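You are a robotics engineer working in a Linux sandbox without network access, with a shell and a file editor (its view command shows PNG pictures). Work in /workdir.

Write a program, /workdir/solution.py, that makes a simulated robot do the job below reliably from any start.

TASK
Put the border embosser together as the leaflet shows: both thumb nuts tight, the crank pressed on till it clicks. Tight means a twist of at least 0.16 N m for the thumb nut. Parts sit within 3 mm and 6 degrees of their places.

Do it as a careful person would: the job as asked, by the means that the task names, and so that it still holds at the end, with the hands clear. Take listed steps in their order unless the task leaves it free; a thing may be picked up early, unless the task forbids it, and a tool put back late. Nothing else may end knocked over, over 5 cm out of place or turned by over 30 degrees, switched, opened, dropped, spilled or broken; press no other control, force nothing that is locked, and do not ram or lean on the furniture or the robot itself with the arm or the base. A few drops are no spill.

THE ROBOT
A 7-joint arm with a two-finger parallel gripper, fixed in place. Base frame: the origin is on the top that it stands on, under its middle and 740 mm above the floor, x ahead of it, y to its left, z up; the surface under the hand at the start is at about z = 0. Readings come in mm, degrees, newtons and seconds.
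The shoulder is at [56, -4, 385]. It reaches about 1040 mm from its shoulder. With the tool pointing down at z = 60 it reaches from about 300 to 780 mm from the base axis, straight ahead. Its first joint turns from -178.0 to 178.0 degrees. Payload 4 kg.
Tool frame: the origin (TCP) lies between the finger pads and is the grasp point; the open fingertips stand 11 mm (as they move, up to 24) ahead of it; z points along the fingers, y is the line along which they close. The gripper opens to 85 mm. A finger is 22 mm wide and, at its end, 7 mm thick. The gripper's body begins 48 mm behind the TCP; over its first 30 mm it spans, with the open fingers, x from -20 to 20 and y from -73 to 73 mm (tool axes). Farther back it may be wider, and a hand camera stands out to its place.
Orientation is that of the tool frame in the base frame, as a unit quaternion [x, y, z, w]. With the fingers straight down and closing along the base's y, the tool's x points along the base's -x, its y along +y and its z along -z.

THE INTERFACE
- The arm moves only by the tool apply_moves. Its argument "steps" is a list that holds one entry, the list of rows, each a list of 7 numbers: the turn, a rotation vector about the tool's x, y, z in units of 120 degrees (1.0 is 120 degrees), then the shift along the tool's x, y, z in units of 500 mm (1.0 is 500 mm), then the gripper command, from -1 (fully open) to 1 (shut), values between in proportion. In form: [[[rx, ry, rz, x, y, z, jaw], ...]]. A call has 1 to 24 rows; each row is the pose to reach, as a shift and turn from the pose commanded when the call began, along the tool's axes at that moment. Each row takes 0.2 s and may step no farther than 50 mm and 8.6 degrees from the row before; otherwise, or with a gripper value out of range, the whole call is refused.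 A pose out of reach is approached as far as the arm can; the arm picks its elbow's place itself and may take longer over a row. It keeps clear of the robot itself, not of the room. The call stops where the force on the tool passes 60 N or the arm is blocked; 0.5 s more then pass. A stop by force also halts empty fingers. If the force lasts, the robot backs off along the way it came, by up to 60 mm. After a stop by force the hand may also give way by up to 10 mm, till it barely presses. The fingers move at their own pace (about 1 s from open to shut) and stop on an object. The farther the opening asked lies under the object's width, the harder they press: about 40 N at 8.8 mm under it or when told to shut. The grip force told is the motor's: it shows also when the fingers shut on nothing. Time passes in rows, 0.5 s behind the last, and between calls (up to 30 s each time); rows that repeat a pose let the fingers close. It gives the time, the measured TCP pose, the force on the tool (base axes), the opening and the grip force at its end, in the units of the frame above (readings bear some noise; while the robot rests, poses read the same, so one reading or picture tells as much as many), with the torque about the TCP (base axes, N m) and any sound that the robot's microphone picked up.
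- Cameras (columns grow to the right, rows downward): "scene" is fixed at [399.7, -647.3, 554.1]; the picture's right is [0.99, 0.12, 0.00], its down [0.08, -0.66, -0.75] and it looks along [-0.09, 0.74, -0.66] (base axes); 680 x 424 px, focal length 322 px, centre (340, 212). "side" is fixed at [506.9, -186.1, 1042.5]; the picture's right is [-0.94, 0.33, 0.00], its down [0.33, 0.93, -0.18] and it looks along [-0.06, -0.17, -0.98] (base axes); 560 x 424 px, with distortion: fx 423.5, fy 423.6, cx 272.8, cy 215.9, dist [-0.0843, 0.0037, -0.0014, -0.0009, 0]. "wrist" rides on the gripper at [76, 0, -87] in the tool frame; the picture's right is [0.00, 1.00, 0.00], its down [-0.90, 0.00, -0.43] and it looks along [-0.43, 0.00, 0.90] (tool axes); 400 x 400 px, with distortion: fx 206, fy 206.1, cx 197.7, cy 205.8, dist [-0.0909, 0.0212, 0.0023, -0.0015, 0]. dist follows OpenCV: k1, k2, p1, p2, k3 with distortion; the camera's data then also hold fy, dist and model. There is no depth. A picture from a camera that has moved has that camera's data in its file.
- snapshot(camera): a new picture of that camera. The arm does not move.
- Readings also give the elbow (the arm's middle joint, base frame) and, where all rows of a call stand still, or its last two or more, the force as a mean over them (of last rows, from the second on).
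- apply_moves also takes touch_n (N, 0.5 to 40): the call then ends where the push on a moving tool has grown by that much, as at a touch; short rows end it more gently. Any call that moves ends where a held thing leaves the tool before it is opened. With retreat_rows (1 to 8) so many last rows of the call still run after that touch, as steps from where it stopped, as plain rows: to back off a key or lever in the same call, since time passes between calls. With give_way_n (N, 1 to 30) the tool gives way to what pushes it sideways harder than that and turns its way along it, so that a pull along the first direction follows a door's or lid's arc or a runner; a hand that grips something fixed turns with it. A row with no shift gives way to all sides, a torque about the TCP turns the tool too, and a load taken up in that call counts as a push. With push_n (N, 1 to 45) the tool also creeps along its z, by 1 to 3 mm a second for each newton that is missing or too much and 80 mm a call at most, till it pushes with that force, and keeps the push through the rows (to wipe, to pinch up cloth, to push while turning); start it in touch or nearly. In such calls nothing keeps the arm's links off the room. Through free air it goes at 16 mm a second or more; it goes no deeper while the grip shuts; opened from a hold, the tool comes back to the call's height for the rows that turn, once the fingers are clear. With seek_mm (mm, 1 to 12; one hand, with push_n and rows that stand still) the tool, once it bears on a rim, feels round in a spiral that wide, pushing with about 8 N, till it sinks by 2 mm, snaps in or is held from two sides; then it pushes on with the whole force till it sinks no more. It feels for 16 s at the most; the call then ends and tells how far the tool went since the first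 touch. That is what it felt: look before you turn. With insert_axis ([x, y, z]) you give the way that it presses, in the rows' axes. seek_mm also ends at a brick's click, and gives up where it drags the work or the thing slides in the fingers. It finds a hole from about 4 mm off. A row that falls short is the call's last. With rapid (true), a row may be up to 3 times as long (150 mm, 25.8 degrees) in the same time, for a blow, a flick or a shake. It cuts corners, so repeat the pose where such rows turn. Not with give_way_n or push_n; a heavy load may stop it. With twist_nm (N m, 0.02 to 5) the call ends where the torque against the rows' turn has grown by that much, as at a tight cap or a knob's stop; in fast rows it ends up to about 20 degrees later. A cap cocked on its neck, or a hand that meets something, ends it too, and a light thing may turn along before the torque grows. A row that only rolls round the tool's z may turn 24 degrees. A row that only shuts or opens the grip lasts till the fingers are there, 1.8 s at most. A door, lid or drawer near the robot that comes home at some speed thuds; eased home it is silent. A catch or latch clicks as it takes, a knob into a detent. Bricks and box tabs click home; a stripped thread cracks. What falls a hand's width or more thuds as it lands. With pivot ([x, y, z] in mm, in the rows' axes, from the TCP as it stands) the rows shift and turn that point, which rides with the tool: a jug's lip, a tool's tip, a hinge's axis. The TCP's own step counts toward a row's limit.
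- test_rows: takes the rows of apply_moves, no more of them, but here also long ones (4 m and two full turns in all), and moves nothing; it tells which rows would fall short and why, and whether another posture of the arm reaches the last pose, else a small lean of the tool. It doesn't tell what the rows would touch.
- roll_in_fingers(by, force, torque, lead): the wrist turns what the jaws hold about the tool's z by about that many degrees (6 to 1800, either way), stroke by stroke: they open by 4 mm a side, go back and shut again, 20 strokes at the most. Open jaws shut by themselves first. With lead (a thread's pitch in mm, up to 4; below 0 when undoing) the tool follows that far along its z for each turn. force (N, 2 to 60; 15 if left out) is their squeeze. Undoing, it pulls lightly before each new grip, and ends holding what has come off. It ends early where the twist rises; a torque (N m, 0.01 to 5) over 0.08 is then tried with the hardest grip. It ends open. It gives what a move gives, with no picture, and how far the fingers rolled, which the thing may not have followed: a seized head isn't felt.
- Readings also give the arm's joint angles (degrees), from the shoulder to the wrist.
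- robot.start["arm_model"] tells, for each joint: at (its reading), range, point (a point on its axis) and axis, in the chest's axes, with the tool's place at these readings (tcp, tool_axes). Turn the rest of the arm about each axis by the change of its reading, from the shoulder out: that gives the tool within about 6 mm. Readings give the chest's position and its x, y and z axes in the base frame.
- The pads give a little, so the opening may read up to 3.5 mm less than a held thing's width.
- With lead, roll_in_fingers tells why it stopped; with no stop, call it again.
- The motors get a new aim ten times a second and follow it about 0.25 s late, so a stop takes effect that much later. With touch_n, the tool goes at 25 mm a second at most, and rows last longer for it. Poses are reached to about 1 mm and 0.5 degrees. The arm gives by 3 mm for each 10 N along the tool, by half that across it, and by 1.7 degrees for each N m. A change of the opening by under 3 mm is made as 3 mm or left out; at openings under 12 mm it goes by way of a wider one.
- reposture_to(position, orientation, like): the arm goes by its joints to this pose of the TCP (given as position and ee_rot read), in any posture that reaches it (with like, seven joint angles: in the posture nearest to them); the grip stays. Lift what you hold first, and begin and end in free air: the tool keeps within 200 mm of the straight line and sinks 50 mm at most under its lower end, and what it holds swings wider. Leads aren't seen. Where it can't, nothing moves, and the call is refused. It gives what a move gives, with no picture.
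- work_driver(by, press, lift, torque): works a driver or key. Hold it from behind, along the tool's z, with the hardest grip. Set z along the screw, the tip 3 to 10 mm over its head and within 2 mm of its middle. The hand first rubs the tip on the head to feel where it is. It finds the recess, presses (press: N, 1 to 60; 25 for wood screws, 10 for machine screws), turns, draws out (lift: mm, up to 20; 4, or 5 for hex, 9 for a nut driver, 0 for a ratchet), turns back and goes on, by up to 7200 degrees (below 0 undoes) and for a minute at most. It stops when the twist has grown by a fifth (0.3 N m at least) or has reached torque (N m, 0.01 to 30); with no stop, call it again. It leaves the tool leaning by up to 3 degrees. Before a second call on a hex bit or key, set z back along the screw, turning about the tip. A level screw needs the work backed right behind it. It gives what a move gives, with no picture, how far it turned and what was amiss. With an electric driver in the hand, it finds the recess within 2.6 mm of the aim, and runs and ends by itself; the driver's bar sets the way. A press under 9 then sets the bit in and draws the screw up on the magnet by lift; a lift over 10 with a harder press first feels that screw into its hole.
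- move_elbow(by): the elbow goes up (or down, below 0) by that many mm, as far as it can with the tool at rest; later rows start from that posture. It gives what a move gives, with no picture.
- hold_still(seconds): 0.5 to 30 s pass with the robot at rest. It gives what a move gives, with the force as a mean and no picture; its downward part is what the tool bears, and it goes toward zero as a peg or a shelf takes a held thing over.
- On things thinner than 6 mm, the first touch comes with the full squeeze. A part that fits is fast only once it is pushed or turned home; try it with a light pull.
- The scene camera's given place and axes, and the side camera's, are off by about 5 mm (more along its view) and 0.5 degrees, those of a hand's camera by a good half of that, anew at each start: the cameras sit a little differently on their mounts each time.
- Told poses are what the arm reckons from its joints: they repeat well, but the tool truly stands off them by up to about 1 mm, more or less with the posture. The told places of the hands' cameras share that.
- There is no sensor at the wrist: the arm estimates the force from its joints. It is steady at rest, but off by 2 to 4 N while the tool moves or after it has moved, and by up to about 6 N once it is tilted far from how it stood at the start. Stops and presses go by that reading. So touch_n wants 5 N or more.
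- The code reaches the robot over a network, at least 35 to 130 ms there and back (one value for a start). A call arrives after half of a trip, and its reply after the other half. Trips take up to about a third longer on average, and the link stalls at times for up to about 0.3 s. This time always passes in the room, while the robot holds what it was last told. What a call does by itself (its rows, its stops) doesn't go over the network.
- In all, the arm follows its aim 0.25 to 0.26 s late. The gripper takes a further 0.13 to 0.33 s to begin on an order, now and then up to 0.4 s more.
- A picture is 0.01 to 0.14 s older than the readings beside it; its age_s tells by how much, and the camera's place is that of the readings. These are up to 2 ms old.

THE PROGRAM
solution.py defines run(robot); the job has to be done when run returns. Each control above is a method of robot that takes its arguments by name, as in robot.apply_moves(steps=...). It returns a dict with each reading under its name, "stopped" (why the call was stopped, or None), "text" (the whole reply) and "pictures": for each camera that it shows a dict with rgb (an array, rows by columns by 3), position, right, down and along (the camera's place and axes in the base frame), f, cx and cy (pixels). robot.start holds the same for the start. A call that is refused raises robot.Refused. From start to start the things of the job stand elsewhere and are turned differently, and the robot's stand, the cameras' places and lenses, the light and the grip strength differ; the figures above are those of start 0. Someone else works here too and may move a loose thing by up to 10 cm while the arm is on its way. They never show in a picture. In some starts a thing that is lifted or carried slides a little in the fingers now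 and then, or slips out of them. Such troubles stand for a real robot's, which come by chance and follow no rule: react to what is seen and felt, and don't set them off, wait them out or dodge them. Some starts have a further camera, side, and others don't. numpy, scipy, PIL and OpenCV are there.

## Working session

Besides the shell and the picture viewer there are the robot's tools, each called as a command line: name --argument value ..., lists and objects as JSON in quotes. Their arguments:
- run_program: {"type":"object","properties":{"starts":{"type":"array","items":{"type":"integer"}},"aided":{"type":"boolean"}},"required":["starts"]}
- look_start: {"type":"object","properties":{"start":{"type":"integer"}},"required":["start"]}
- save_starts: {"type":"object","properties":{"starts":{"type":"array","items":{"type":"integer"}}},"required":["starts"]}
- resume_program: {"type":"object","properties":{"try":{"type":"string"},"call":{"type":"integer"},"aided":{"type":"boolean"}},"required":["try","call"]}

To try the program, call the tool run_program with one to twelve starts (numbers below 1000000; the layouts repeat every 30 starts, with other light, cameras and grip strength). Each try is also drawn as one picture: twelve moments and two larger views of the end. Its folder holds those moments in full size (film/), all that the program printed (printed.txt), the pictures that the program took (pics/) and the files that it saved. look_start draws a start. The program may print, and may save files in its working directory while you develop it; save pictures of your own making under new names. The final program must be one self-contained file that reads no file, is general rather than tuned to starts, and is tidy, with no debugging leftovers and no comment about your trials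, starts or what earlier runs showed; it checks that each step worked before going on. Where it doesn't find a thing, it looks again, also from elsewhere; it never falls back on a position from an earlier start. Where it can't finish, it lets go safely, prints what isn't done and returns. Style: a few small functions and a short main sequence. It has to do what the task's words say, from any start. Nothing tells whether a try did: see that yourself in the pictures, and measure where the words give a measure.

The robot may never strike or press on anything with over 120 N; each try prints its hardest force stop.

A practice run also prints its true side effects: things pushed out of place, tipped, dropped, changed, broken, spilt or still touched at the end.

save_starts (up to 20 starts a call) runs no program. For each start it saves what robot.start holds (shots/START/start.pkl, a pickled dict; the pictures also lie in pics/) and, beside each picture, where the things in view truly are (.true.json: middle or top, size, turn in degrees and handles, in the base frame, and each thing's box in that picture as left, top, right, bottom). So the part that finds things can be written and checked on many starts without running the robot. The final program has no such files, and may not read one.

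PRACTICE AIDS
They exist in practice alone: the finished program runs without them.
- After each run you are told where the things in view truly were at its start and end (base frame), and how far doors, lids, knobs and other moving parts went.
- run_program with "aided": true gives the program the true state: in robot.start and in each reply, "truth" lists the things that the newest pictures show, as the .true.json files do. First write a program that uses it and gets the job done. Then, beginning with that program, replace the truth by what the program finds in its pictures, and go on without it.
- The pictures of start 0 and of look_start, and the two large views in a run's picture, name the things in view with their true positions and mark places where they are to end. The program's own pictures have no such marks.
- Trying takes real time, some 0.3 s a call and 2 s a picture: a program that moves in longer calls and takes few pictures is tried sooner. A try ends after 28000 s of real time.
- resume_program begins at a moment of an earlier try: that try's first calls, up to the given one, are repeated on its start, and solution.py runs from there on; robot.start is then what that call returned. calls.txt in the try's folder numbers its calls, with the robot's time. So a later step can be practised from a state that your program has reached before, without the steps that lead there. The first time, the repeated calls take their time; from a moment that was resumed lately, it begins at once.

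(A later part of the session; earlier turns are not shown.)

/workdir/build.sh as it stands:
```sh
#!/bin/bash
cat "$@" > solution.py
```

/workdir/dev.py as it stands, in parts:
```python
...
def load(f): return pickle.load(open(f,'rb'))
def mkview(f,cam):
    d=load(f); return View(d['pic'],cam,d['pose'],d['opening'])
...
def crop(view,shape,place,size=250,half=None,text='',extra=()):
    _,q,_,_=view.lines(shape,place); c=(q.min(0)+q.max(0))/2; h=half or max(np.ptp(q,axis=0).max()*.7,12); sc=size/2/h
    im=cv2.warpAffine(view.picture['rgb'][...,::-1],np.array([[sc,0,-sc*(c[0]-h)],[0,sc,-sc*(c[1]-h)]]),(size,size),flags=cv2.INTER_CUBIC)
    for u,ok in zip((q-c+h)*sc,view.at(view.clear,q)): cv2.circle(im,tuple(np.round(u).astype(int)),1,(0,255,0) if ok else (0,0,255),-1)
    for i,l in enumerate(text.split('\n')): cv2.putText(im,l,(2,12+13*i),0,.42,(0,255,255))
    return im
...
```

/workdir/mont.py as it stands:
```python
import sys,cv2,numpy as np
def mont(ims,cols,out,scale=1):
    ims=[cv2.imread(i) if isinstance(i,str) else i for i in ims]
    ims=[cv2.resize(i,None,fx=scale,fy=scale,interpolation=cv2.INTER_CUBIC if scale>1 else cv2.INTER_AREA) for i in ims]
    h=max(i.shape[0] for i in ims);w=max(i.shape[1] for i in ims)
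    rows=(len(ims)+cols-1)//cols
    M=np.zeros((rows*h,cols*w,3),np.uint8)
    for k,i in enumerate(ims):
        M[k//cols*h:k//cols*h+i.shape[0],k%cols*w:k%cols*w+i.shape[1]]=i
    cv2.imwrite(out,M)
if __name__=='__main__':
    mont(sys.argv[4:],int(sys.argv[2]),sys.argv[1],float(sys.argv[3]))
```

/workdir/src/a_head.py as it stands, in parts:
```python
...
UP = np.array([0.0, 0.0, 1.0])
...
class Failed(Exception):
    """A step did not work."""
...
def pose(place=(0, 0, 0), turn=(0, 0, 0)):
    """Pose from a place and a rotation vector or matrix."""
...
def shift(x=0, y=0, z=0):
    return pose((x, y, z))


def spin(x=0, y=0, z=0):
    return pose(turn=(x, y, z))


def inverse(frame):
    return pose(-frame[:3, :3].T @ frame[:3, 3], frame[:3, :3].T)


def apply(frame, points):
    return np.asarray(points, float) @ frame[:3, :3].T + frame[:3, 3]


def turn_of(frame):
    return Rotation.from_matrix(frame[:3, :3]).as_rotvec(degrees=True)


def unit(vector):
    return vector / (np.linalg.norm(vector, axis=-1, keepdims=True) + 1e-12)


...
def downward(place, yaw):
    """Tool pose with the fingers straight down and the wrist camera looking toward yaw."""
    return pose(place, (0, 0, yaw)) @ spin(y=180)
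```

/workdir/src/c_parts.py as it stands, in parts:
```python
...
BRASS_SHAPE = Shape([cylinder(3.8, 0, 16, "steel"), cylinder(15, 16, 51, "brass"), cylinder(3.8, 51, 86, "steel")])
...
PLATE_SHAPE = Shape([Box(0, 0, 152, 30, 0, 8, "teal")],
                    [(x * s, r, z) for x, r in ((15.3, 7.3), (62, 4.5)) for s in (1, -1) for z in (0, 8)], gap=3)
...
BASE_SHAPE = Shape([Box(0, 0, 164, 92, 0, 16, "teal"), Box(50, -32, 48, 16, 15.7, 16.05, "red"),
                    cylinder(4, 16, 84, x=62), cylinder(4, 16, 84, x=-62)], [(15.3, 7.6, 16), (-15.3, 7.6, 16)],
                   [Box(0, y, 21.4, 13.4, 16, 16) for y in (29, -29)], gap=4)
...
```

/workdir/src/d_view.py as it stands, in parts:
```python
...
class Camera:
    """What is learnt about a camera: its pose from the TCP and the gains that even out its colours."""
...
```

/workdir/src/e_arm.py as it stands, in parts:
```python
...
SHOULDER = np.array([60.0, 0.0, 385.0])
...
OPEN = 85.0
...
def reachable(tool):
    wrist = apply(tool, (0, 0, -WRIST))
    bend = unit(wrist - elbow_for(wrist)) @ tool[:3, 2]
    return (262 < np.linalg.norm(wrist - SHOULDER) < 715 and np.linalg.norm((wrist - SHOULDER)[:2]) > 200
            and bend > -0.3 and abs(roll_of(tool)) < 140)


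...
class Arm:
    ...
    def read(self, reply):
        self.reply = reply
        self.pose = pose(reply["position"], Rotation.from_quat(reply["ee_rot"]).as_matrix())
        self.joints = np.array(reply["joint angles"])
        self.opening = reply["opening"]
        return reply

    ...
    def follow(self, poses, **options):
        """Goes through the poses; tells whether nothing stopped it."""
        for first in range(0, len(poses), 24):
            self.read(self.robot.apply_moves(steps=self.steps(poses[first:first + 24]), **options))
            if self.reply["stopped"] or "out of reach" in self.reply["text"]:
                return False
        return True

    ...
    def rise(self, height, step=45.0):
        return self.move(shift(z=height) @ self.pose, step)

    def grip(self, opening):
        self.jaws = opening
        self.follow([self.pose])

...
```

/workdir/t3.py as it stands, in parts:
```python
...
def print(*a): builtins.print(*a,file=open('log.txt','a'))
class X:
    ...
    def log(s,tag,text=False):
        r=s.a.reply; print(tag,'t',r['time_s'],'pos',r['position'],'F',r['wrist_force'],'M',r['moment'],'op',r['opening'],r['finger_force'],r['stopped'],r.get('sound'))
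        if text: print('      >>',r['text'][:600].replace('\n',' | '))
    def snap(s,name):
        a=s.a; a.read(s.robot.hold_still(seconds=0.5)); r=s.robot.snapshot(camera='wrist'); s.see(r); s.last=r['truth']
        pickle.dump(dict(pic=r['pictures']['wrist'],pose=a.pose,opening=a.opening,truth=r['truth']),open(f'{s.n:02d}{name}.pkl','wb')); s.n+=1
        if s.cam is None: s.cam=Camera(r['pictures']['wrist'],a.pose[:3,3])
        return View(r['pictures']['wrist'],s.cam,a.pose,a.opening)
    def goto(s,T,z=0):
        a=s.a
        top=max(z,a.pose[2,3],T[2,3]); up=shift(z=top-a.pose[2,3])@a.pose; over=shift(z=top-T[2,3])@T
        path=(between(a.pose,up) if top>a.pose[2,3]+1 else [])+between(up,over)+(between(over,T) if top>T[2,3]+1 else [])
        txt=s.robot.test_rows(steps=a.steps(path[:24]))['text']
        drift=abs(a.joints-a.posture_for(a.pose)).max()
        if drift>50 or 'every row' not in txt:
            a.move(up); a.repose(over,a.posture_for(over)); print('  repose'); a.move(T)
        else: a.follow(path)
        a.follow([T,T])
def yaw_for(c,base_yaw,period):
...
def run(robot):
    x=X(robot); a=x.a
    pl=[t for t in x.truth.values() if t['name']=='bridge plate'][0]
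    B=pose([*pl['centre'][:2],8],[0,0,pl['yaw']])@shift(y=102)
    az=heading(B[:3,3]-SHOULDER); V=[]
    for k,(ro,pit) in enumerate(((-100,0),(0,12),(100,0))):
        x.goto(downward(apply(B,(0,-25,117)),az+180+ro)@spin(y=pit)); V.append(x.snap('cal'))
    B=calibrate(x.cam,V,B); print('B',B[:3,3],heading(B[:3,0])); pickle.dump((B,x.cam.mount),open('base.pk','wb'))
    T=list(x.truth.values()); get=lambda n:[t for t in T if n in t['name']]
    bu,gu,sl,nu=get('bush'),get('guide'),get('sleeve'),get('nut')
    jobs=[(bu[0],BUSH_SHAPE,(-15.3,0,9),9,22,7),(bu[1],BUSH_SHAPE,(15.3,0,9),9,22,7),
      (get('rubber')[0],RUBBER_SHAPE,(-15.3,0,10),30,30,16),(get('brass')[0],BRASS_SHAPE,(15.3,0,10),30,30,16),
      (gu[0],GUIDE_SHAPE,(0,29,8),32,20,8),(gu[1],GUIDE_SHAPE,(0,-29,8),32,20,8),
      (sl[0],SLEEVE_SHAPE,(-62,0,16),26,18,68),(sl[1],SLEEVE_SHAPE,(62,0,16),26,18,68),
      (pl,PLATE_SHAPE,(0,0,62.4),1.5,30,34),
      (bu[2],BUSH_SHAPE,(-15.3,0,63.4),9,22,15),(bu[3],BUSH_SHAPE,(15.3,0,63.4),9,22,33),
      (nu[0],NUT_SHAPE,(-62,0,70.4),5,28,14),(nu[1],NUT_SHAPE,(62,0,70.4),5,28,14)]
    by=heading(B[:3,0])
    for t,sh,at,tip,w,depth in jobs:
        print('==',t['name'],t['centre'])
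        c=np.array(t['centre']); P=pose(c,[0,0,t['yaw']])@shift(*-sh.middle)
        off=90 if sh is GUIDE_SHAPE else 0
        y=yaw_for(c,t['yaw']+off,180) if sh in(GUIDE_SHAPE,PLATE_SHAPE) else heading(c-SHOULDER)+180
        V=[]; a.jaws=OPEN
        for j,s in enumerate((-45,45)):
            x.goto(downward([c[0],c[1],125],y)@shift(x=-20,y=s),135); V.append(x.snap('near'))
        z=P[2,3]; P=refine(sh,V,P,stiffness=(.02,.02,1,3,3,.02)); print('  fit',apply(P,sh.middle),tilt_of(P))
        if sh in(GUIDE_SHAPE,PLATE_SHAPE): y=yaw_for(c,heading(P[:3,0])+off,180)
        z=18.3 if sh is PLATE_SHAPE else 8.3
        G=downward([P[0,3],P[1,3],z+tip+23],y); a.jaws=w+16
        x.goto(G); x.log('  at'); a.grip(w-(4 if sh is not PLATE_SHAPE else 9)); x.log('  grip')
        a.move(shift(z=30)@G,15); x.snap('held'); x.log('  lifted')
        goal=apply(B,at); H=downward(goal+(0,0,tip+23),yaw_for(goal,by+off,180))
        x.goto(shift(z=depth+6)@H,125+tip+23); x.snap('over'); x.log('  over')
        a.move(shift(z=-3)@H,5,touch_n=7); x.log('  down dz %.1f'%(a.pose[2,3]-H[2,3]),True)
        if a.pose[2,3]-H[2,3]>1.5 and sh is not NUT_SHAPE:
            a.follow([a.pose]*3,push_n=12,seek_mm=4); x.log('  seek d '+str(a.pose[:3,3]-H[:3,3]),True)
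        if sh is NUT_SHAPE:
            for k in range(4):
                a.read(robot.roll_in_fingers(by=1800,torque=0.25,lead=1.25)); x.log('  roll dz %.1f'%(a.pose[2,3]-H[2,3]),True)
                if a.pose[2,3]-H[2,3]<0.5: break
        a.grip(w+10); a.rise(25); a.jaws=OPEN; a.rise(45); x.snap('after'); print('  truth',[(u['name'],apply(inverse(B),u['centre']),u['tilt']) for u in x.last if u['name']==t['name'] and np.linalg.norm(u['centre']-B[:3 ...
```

View /workdir/v/a.png

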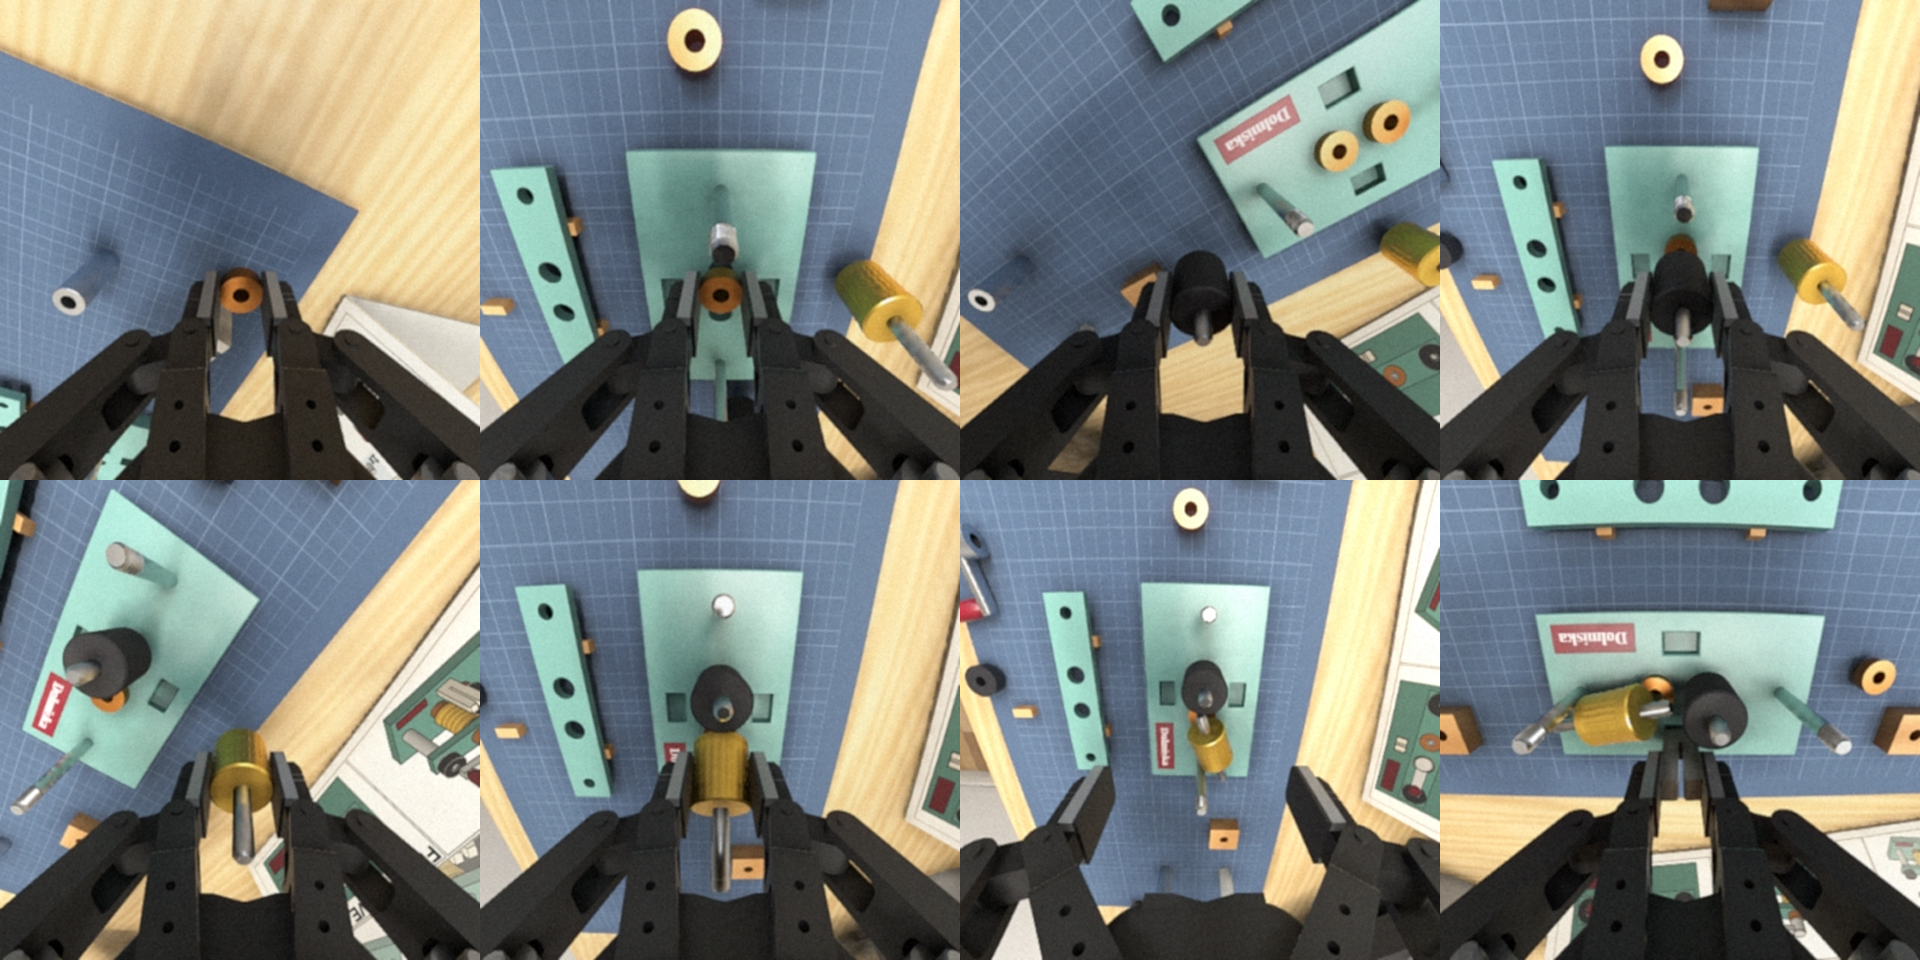

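```bash
cd /workdir && cat > d2.py <<'EOF'
from dev import *
O=[]
for run in ('runs/010_start23','runs/010_start22'):
    B,m=load(run+'/base.pk'); d=load(run+'/00cal.pkl'); cam=Camera(d['pic'],d['pose'][:3,3]); print(cam.mount[:3,3],m[:3,3],turn_of(m)); cam.mount=m
    for k in range(3):
        v=mkview(f'{run}/0{k}cal.pkl',cam); O.append(crop(v,BASE_SHAPE,B,size=600))
mont(O,3,'v/a.png')
EOF
python3 d2.py
```

```text
[   0.61  -31.54 -109.9 ] [  -5.    -32.   -113.86] [ 0.11  0.71 -1.43]
[   0.77  -31.94 -109.82] [  -1.74  -30.55 -110.04] [-0.17  0.12 -0.07]
```

View /workdir/v/a.png

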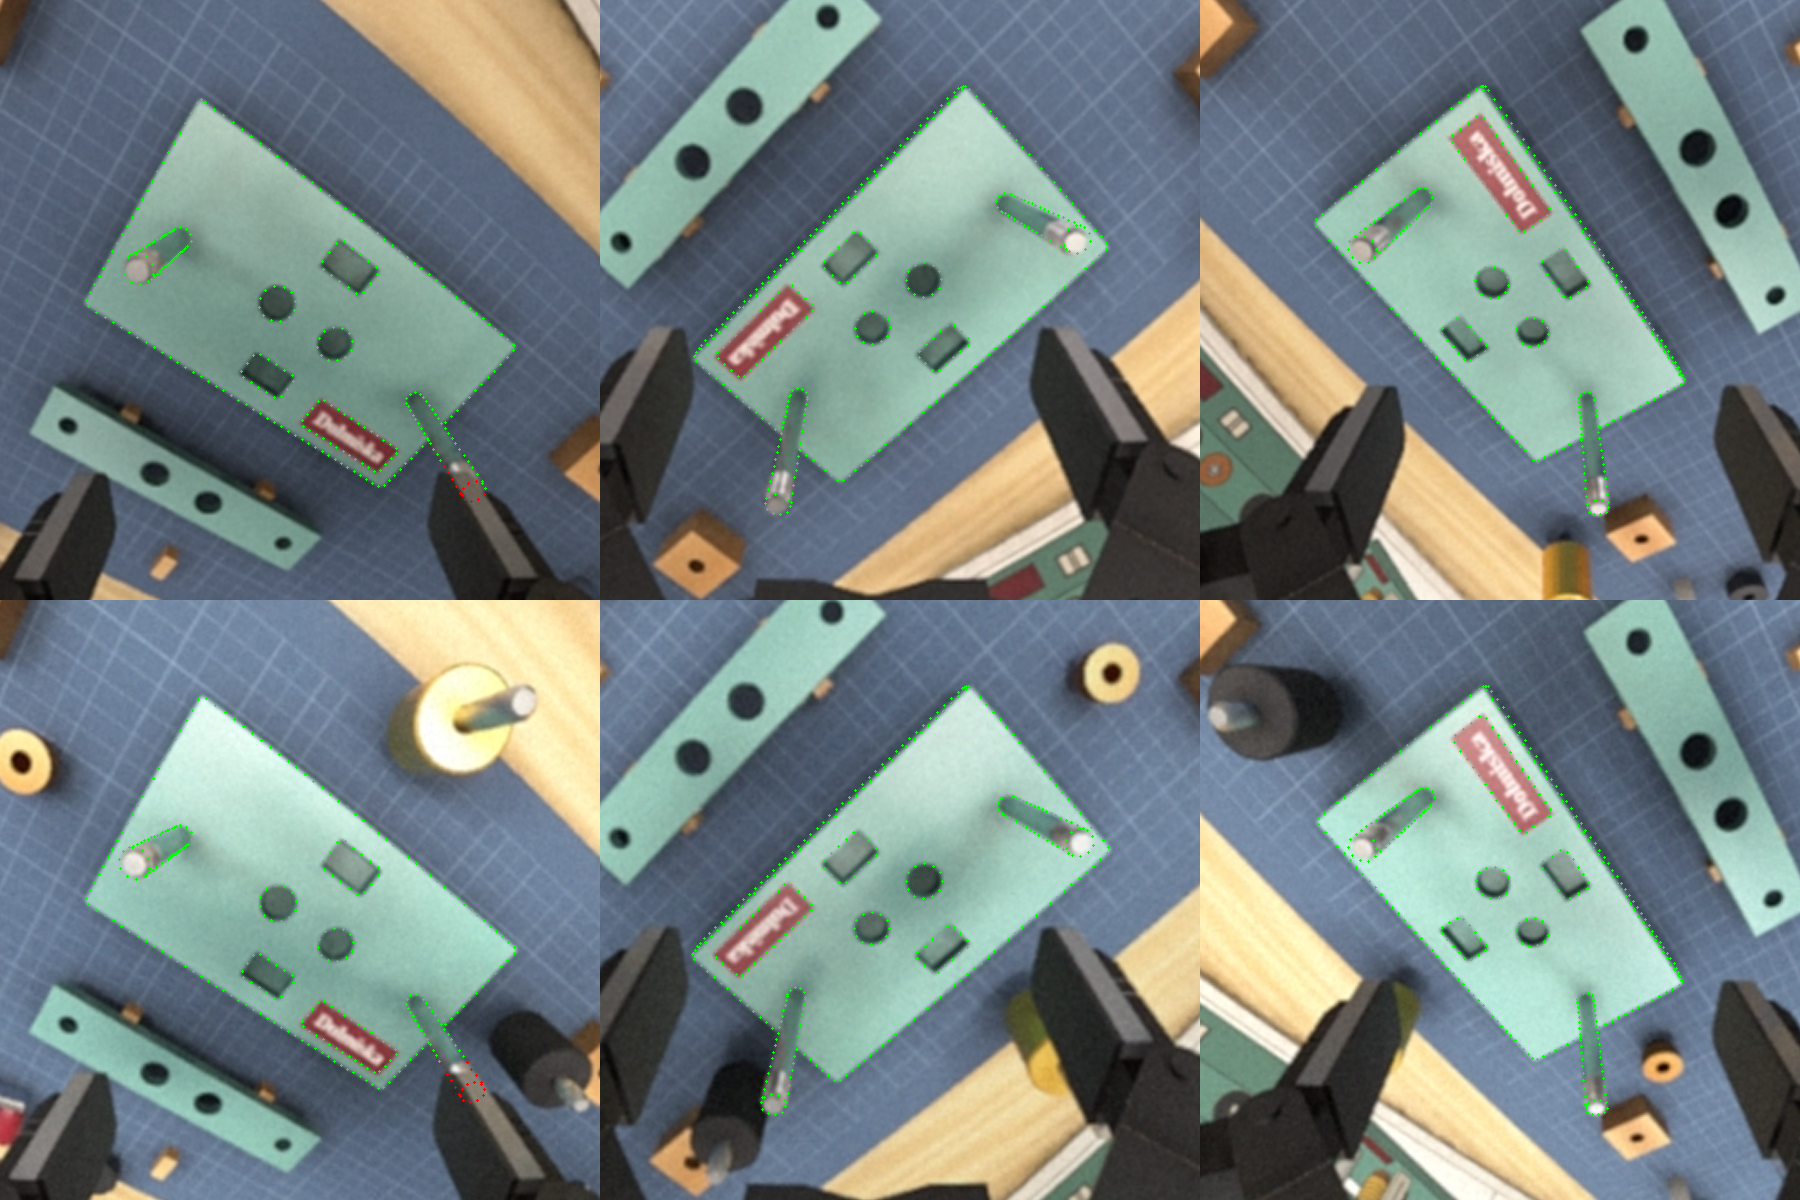

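```bash
cd /workdir
python3 - <<'EOF'
s=open('t3.py').read()
s=s.replace("""        if text: print('      >>',r['text'][:600].replace('\\n',' | '))""","""        if text: print('      >>',{k:v for k,v in r.items() if k not in ('time_s','position','ee_rot','wrist_force','moment','opening','finger_force','joint angles','elbow','chest position','chest axes','text','pictures','truth','stopped') and 'joints allow' not in k},[l for l in r['text'].split('\\n') if ':' not in l[:45] or 'stop' in l[:20]])""")
s=s.replace("""        else: a.follow(path)
        a.follow([T,T])""","""        else: a.follow(path+[T,T])
        e=[(inverse(T)@a.pose)[:3,3]]
        if fine:
            a.read(s.robot.hold_still(seconds=0.5)); e.append((inverse(T)@a.pose)[:3,3]); a.follow([T,T]); e.append((inverse(T)@a.pose)[:3,3]); a.follow([T,T]); e.append((inverse(T)@a.pose)[:3,3])
            print('   err',*e,turn_of(inverse(T)@a.pose))
def lean(T):
    out=unit((T[:3,3]-SHOULDER)*(1,1,0)); ax=np.cross(out,UP)
    for l in (0,8,-8,16,-16,24,-24,32,40):
        U=pose(T[:3,3],(spin(*ax*l)@T)[:3,:3])
        if reachable(U) and reachable(shift(z=40)@U): return U""").replace("def goto(s,T,z=0)","def goto(s,T,z=0,fine=False)")
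s=s.replace("for k,(ro,pit) in enumerate(((-100,0),(0,12),(100,0))):\n        x.goto(downward(apply(B,(0,-25,117))","for k,(ro,pit,dx,dy,dz) in enumerate(((-100,0,-60,-25,117),(0,12,0,30,150),(100,0,60,-25,117),(0,0,0,-70,117))):\n        x.goto(downward(apply(B,(dx,dy,dz))")
s=s.replace("x.goto(downward([c[0],c[1],125],y)@shift(x=-20,y=s),135)","x.goto(lean(downward([c[0],c[1],125],y)@shift(x=-20,y=s)),135)")
s=s.replace("x.goto(G); x.log('  at'); a.grip(w-(4 if sh is not PLATE_SHAPE else 9))","x.goto(G,fine=True); x.log('  at'); a.grip(w-9)")
s=s.replace("""        x.goto(shift(z=depth+6)@H,125+tip+23); x.snap('over'); x.log('  over')""","""        if sh is BRASS_SHAPE: x.goto(shift(*B[:3,0]*3+UP*22)@H,125+tip+23)
        x.goto(shift(z=depth+6)@H,0 if sh is BRASS_SHAPE else 125+tip+23,fine=True); x.snap('over'); x.log('  over')""")
s=s.replace("for k in range(4):\n                a.read(robot.roll","for k in range(3):\n                a.read(robot.roll").replace("                if a.pose[2,3]-H[2,3]<0.5: break\n","")
open('t3.py','w').write(s)
EOF
./build.sh src/*.py t3.py
```

```text
(no output)
```

run_program --starts '[22]' --aided true

```text
start 22: the program crashed; ended at 51 s after 41 calls; force stops 0; side effects: none; picture: runs/011_start22/film.png
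truly, at the start (base frame, mm): bronze bush middle [641.0, -232.0, 16.0], turned 46.0 degrees; bronze bush middle [324.0, 270.0, 16.0], turned -84.0 degrees; bronze bush middle [560.0, -78.0, 16.0], turned 51.0 degrees; bronze bush middle [286.0, 299.0, 16.0], turned -81.0 degrees; brass pattern roller middle [410.0, -62.0, 51.0], turned -165.0 degrees; rubber roller middle [370.0, 74.0, 42.0], turned 140.0 degrees; strip guide middle [615.0, -205.0, 34.0], turned 115.0 degrees; spacer sleeve middle [668.0, -145.0, 31.0], turned 135.0 degrees; strip guide middle [255.0, 156.0, 34.0], turned 155.0 degrees; spacer sleeve middle [315.0, 209.0, 31.0], turned 135.0 degrees; bridge plate middle [535.0, 76.0, 22.0], turned 135.0 degrees; thumb nut middle [724.0, -65.0, 15.0], turned -81.0 degrees; thumb nut middle [604.0, 132.0, 15.0], turned -140.0 degrees; hand crank middle [655.0, 70.0, 17.0], turned 145.0 degrees
truly, at the end (base frame, mm): bronze bush middle [602.0, -172.0, 16.0], turned 59.0 degrees; bronze bush middle [324.0, 270.0, 16.0], turned -84.0 degrees; bronze bush middle [560.0, -78.0, 16.0], turned 51.0 degrees; bronze bush middle [286.0, 299.0, 16.0], turned -81.0 degrees; brass pattern roller middle [410.0, -62.0, 51.0], turned -165.0 degrees; rubber roller middle [370.0, 74.0, 42.0], turned 140.0 degrees; strip guide middle [615.0, -205.0, 34.0], turned 115.0 degrees; spacer sleeve middle [668.0, -145.0, 31.0], turned 135.0 degrees; strip guide middle [255.0, 156.0, 34.0], turned 155.0 degrees; spacer sleeve middle [315.0, 209.0, 31.0], turned 135.0 degrees; bridge plate middle [535.0, 76.0, 22.0], turned 135.0 degrees; thumb nut middle [724.0, -65.0, 15.0], turned -81.0 degrees; thumb nut middle [604.0, 132.0, 15.0], turned -140.0 degrees; hand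 crank middle [655.0, 70.0, 17.0], turned 145.0 degrees; embosser base middle [463.0, 4.0, 50.0], turned 135.0 degrees; border embosser board middle [499.0, 39.0, 13.0], turned 135.0 degrees
Traceback (most recent call last):
  File "solution.py", line 559, in run
    x.goto(shift(z=depth+6)@H,0 if sh is BRASS_SHAPE else 125+tip+23,fine=True); x.snap('over'); x.log('  over')
    ~~~~~~^^^^^^^^^^^^^^^^^^^^^^^^^^^^^^^^^^^^^^^^^^^^^^^^^^^^^^^^^^^^^^^^^^^^^
  File "solution.py", line 516, in goto
    a.read(s.robot.hold_still(seconds=0.5)); e.append((inverse(T)@a.pose)[:3,3]); a.follow([T,T]); e.append((inverse(T)@a.pose)[:3,3]); a.follow([T,T]); e.append((inverse(T)@a.pose)[:3,3])
                                                                                  ~~~~~~~~^^^^^^^
  File "solution.py", line 451, in follow
    self.read(self.robot.apply_moves(steps=self.steps(poses[first:first + 24]), **options))
              ~~~~~~~~~~~~~~~~~~~~~~^^^^^^^^^^^^^^^^^^^^^^^^^^^^^^^^^^^^^^^^^^^^^^^^^^^^^^
Refused: row 1 steps farther than a row can; nothing moved
```

```bash
cd /workdir && cut -c1-320 runs/011_start22/log.txt; tail -8 runs/011_start22/calls.txt; cat runs/011_start22/printed.txt | head; ls runs/011_start22/pics | tail -4
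```

```text
  repose
  repose
B [463.2   3.6   8. ] 134.91765795869497
== bronze bush [641.0, -232.0, 16.0]
  fit [ 640.7 -231.8   16.6] 0.044283283867004725
   err [ 0.4 -0.2  0.7] [ 0.7 -0.2  0.2] [0.  0.8 0.3] [-0.3 -0.2 -0.1] [ 0.2 -0.   0. ]
  at t 44.2 pos [640.5, -231.5, 40.4] F [-0.3, 0.6, -0.5] M [-0.09, -0.22, 0.02] op 38.0 0.1 None None
  grip t 46.0 pos [641.2, -231.0, 40.5] F [-1.0, 1.3, -0.1] M [-0.17, -0.19, 0.08] op 21.5 29.2 None None
  lifted t 48.0 pos [640.5, -232.1, 69.8] F [0.0, 0.9, -0.4] M [-0.22, 0.06, 0.04] op 21.5 29.5 None None
33 44.2 s apply_moves
34 46.0 s apply_moves
35 47.0 s apply_moves
36 48.0 s hold_still
37 48.1 s snapshot
38 48.1 s test_rows
39 50.1 s apply_moves
40 51.1 s hold_still
Traceback (most recent call last):
  File "solution.py", line 559, in run
    x.goto(shift(z=depth+6)@H,0 if sh is BRASS_SHAPE else 125+tip+23,fine=True); x.snap('over'); x.log('  over')
    ~~~~~~^^^^^^^^^^^^^^^^^^^^^^^^^^^^^^^^^^^^^^^^^^^^^^^^^^^^^^^^^^^^^^^^^^^^^
  File "solution.py", line 516, in goto
    a.read(s.robot.hold_still(seconds=0.5)); e.append((inverse(T)@a.pose)[:3,3]); a.follow([T,T]); e.append((inverse(T)@a.pose)[:3,3]); a.follow([T,T]); e.append((inverse(T)@a.pose)[:3,3])
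033_wrist.json
033_wrist.png
044_wrist.json
044_wrist.png
```

```bash
cd /workdir && python3 - <<'EOF'
s=open('t3.py').read()
s=s.replace("        else: a.follow(path+[T,T])\n","        else: a.follow(path+[T,T])\n        if a.reply['stopped']: s.log('  STOP',True); raise Failed()\n")
s=s.replace("    for t,sh,at,tip,w,depth in jobs:\n","    def job(t,sh,at,tip,w,depth):\n")
s=s.replace("    bu,gu,sl,nu=get","    T=[t for t in T if t['tilt']<3 or 'crank' in t['name']]\n    bu,gu,sl,nu=get")
s=s.replace("(bu[3],BUSH","(bu[-1],BUSH").replace("(nu[1],NUT","(nu[-1],NUT")
s+='''
    for t,*rest in jobs:
        for k in range(3):
            try: job(t,*rest); break
            except Failed:
                a.jaws=OPEN; a.rise(60); x.snap('lost'); p=a.pose[:3,3]
                c=[u for u in x.last if u['name']==t['name']]; print('  seen',c)
                if not c: return
                t=min(c,key=lambda u:np.linalg.norm(u['centre']-p))
                if t['tilt']>3: return
'''
open('t3.py','w').write(s)
EOF
./build.sh src/*.py t3.py
```

```text
(no output)
```

run_program --starts '[52,27,57]' --aided true

```text
start 52: the program ran to its end; ended at 759 s after 417 calls; force stops 0; side effects: none; picture: runs/012_start52/film.png
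truly, at the start (base frame, mm): bronze bush middle [641.0, -232.0, 16.0], turned 46.0 degrees; bronze bush middle [324.0, 270.0, 16.0], turned -83.0 degrees; bronze bush middle [560.0, -78.0, 16.0], turned 51.0 degrees; bronze bush middle [286.0, 299.0, 16.0], turned -81.0 degrees; brass pattern roller middle [410.0, -62.0, 51.0], turned -165.0 degrees; rubber roller middle [370.0, 74.0, 42.0], turned 140.0 degrees; strip guide middle [615.0, -205.0, 34.0], turned 115.0 degrees; spacer sleeve middle [668.0, -145.0, 31.0], turned 135.0 degrees; strip guide middle [254.0, 156.0, 34.0], turned 155.0 degrees; spacer sleeve middle [315.0, 209.0, 31.0], turned 135.0 degrees; bridge plate middle [535.0, 76.0, 22.0], turned 135.0 degrees; thumb nut middle [724.0, -65.0, 15.0], turned -81.0 degrees; thumb nut middle [604.0, 132.0, 15.0], turned -140.0 degrees; hand crank middle [655.0, 71.0, 17.0], turned 145.0 degrees; border embosser leaflet middle [348.0, -245.0, 133.0], turned 143.0 degrees; embosser base middle [463.0, 4.0, 50.0], turned 135.0 degrees
truly, at the end (base frame, mm): bronze bush middle [476.0, -6.0, 25.0], turned 25.0 degrees; bronze bush middle [454.0, 15.0, 25.0], turned -171.0 degrees; bronze bush middle [476.0, -6.0, 79.0], turned 12.0 degrees; bronze bush middle [454.0, 15.0, 79.0], turned 169.0 degrees; brass pattern roller middle [454.0, 15.0, 60.0], turned 159.0 degrees; rubber roller middle [476.0, -6.0, 51.0], turned 81.0 degrees; strip guide middle [445.0, -17.0, 42.0], turned 136.0 degrees; spacer sleeve middle [510.0, -38.0, 47.0], turned 105.0 degrees; strip guide middle [485.0, 25.0, 42.0], turned 136.0 degrees; spacer sleeve middle [420.0, 48.0, 47.0], turned 52.0 degrees; bridge plate middle [465.0, 5.0, 75.0], turned 136.0 degrees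; thumb nut middle [510.0, -39.0, 90.0], turned 82.0 degrees; thumb nut middle [420.0, 47.0, 86.0], turned 57.0 degrees; hand crank middle [655.0, 71.0, 17.0], turned 145.0 degrees; embosser base middle [465.0, 4.0, 50.0], turned 136.0 degrees; border embosser board middle [499.0, 39.0, 13.0], turned 135.0 degrees

start 27: the program crashed; ended at 257 s after 222 calls; force stops 0; side effects: roll sleeve0 is still touched; picture: runs/012_start27/film.png
truly, at the start (base frame, mm): bronze bush middle [224.0, 202.0, 16.0], turned 160.0 degrees; bronze bush middle [664.0, 106.0, 16.0], turned 54.0 degrees; bronze bush middle [537.0, -72.0, 16.0], turned 102.0 degrees; bronze bush middle [483.0, -50.0, 16.0], turned 165.0 degrees; brass pattern roller middle [402.0, 203.0, 51.0], turned -29.0 degrees; rubber roller middle [668.0, 212.0, 42.0], turned -25.0 degrees; strip guide middle [270.0, 160.0, 34.0], turned -20.0 degrees; spacer sleeve middle [275.0, 80.0, 31.0], turned 0.0 degrees; strip guide middle [780.0, 160.0, 34.0], turned 20.0 degrees; spacer sleeve middle [775.0, 80.0, 31.0], turned 0.0 degrees; bridge plate middle [525.0, 18.0, 22.0], turned 0.0 degrees; thumb nut middle [605.0, -56.0, 15.0], turned 141.0 degrees; thumb nut middle [768.0, -76.0, 15.0], turned -45.0 degrees; hand crank middle [393.0, 0.0, 17.0], turned -129.0 degrees; border embosser board middle [525.0, 70.0, 13.0], turned 0.0 degrees
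truly, at the end (base frame, mm): bronze bush middle [510.0, 120.0, 25.0], turned 110.0 degrees; bronze bush middle [540.0, 120.0, 25.0], turned 43.0 degrees; bronze bush middle [537.0, -72.0, 16.0], turned 102.0 degrees; bronze bush middle [483.0, -50.0, 16.0], turned 165.0 degrees; brass pattern roller middle [540.0, 120.0, 60.0], turned -60.0 degrees; rubber roller middle [509.0, 120.0, 51.0], turned -45.0 degrees; strip guide middle [525.0, 149.0, 42.0], turned 0.0 degrees; spacer sleeve middle [274.0, 80.0, 148.0], turned 0.0 degrees; strip guide middle [525.0, 91.0, 42.0], turned 180.0 degrees; spacer sleeve middle [775.0, 80.0, 31.0], turned 0.0 degrees; bridge plate middle [525.0, 18.0, 22.0], turned 0.0 degrees; thumb nut middle [605.0, -56.0, 15.0], turned 141.0 degrees; thumb nut middle [768.0, -76.0, 15.0], turned -45.0 degrees; hand crank middle [393.0, 0.0, 17.0], turned -129.0 degrees; embosser base middle [525.0, 120.0, 50.0], turned 0.0 degrees; border embosser board middle [525.0, 70.0, 13.0], turned 0.0 degrees
Traceback (most recent call last):
  File "solution.py", line 572, in run
    try: job(t,*rest); break
         ~~~^^^^^^^^^
  File "solution.py", line 561, in job
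    x.goto(shift(z=depth+6)@H,0 if sh is BRASS_SHAPE else 125+tip+23,fine=True); x.snap('over'); x.log('  over')
    ~~~~~~^^^^^^^^^^^^^^^^^^^^^^^^^^^^^^^^^^^^^^^^^^^^^^^^^^^^^^^^^^^^^^^^^^^^^
  File "solution.py", line 512, in goto
    a.move(up); a.repose(over,a.posture_for(over)); print('  repose'); a.move(T)
                ~~~~~~~~^^^^^^^^^^^^^^^^^^^^^^^^^^
  File "solution.py", line 484, in repose
    self.read(self.robot.reposture_to(position=tool[:3, 3].tolist(), orientation=quaternion.tolist(),
              ~~~~~~~~~~~~~~~~~~~~~~~^^^^^^^^^^^^^^^^^^^^^^^^^^^^^^^^^^^^^^^^^^^^^^^^^^^^^^^^^^^^^^^^
Refused: it found no way there; nothing moved

start 57: the program crashed; ended at 258 s after 225 calls; force stops 0; side effects: roll sleeve0 is still touched; picture: runs/012_start57/film.png
truly, at the start (base frame, mm): bronze bush middle [224.0, 202.0, 16.0], turned 160.0 degrees; bronze bush middle [664.0, 106.0, 16.0], turned 54.0 degrees; bronze bush middle [537.0, -72.0, 16.0], turned 102.0 degrees; bronze bush middle [483.0, -50.0, 16.0], turned 165.0 degrees; brass pattern roller middle [402.0, 203.0, 51.0], turned -29.0 degrees; rubber roller middle [668.0, 212.0, 42.0], turned -25.0 degrees; strip guide middle [270.0, 160.0, 34.0], turned -20.0 degrees; spacer sleeve middle [275.0, 80.0, 31.0], turned 0.0 degrees; strip guide middle [780.0, 160.0, 34.0], turned 20.0 degrees; spacer sleeve middle [775.0, 80.0, 31.0], turned 0.0 degrees; bridge plate middle [525.0, 18.0, 22.0], turned 0.0 degrees; thumb nut middle [605.0, -56.0, 15.0], turned 141.0 degrees; thumb nut middle [768.0, -76.0, 15.0], turned -45.0 degrees; hand crank middle [393.0, 0.0, 17.0], turned -129.0 degrees; embosser base middle [525.0, 120.0, 50.0], turned 0.0 degrees; border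 embosser board middle [525.0, 70.0, 13.0], turned 0.0 degrees
truly, at the end (base frame, mm): bronze bush middle [509.0, 120.0, 25.0], turned 109.0 degrees; bronze bush middle [540.0, 120.0, 25.0], turned 44.0 degrees; bronze bush middle [537.0, -72.0, 16.0], turned 102.0 degrees; bronze bush middle [483.0, -50.0, 16.0], turned 165.0 degrees; brass pattern roller middle [541.0, 120.0, 60.0], turned -60.0 degrees; rubber roller middle [509.0, 120.0, 51.0], turned -45.0 degrees; strip guide middle [525.0, 149.0, 42.0], turned 0.0 degrees; spacer sleeve middle [275.0, 80.0, 148.0], turned 0.0 degrees; strip guide middle [525.0, 91.0, 42.0], turned -180.0 degrees; spacer sleeve middle [775.0, 80.0, 31.0], turned 0.0 degrees; bridge plate middle [525.0, 18.0, 22.0], turned 0.0 degrees; thumb nut middle [605.0, -56.0, 15.0], turned 141.0 degrees; thumb nut middle [768.0, -76.0, 15.0], turned -45.0 degrees; hand crank middle [393.0, 0.0, 17.0], turned -129.0 degrees; embosser base middle [525.0, 120.0, 50.0], turned 0.0 degrees; border embosser board middle [525.0, 70.0, 13.0], turned 0.0 degrees
Traceback (most recent call last):
  File "solution.py", line 572, in run
    try: job(t,*rest); break
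         ~~~^^^^^^^^^
  File "solution.py", line 561, in job
    x.goto(shift(z=depth+6)@H,0 if sh is BRASS_SHAPE else 125+tip+23,fine=True); x.snap('over'); x.log('  over')
    ~~~~~~^^^^^^^^^^^^^^^^^^^^^^^^^^^^^^^^^^^^^^^^^^^^^^^^^^^^^^^^^^^^^^^^^^^^^
  File "solution.py", line 512, in goto
    a.move(up); a.repose(over,a.posture_for(over)); print('  repose'); a.move(T)
                ~~~~~~~~^^^^^^^^^^^^^^^^^^^^^^^^^^
  File "solution.py", line 484, in repose
    self.read(self.robot.reposture_to(position=tool[:3, 3].tolist(), orientation=quaternion.tolist(),
              ~~~~~~~~~~~~~~~~~~~~~~~^^^^^^^^^^^^^^^^^^^^^^^^^^^^^^^^^^^^^^^^^^^^^^^^^^^^^^^^^^^^^^^^
Refused: it found no way there; nothing moved
```

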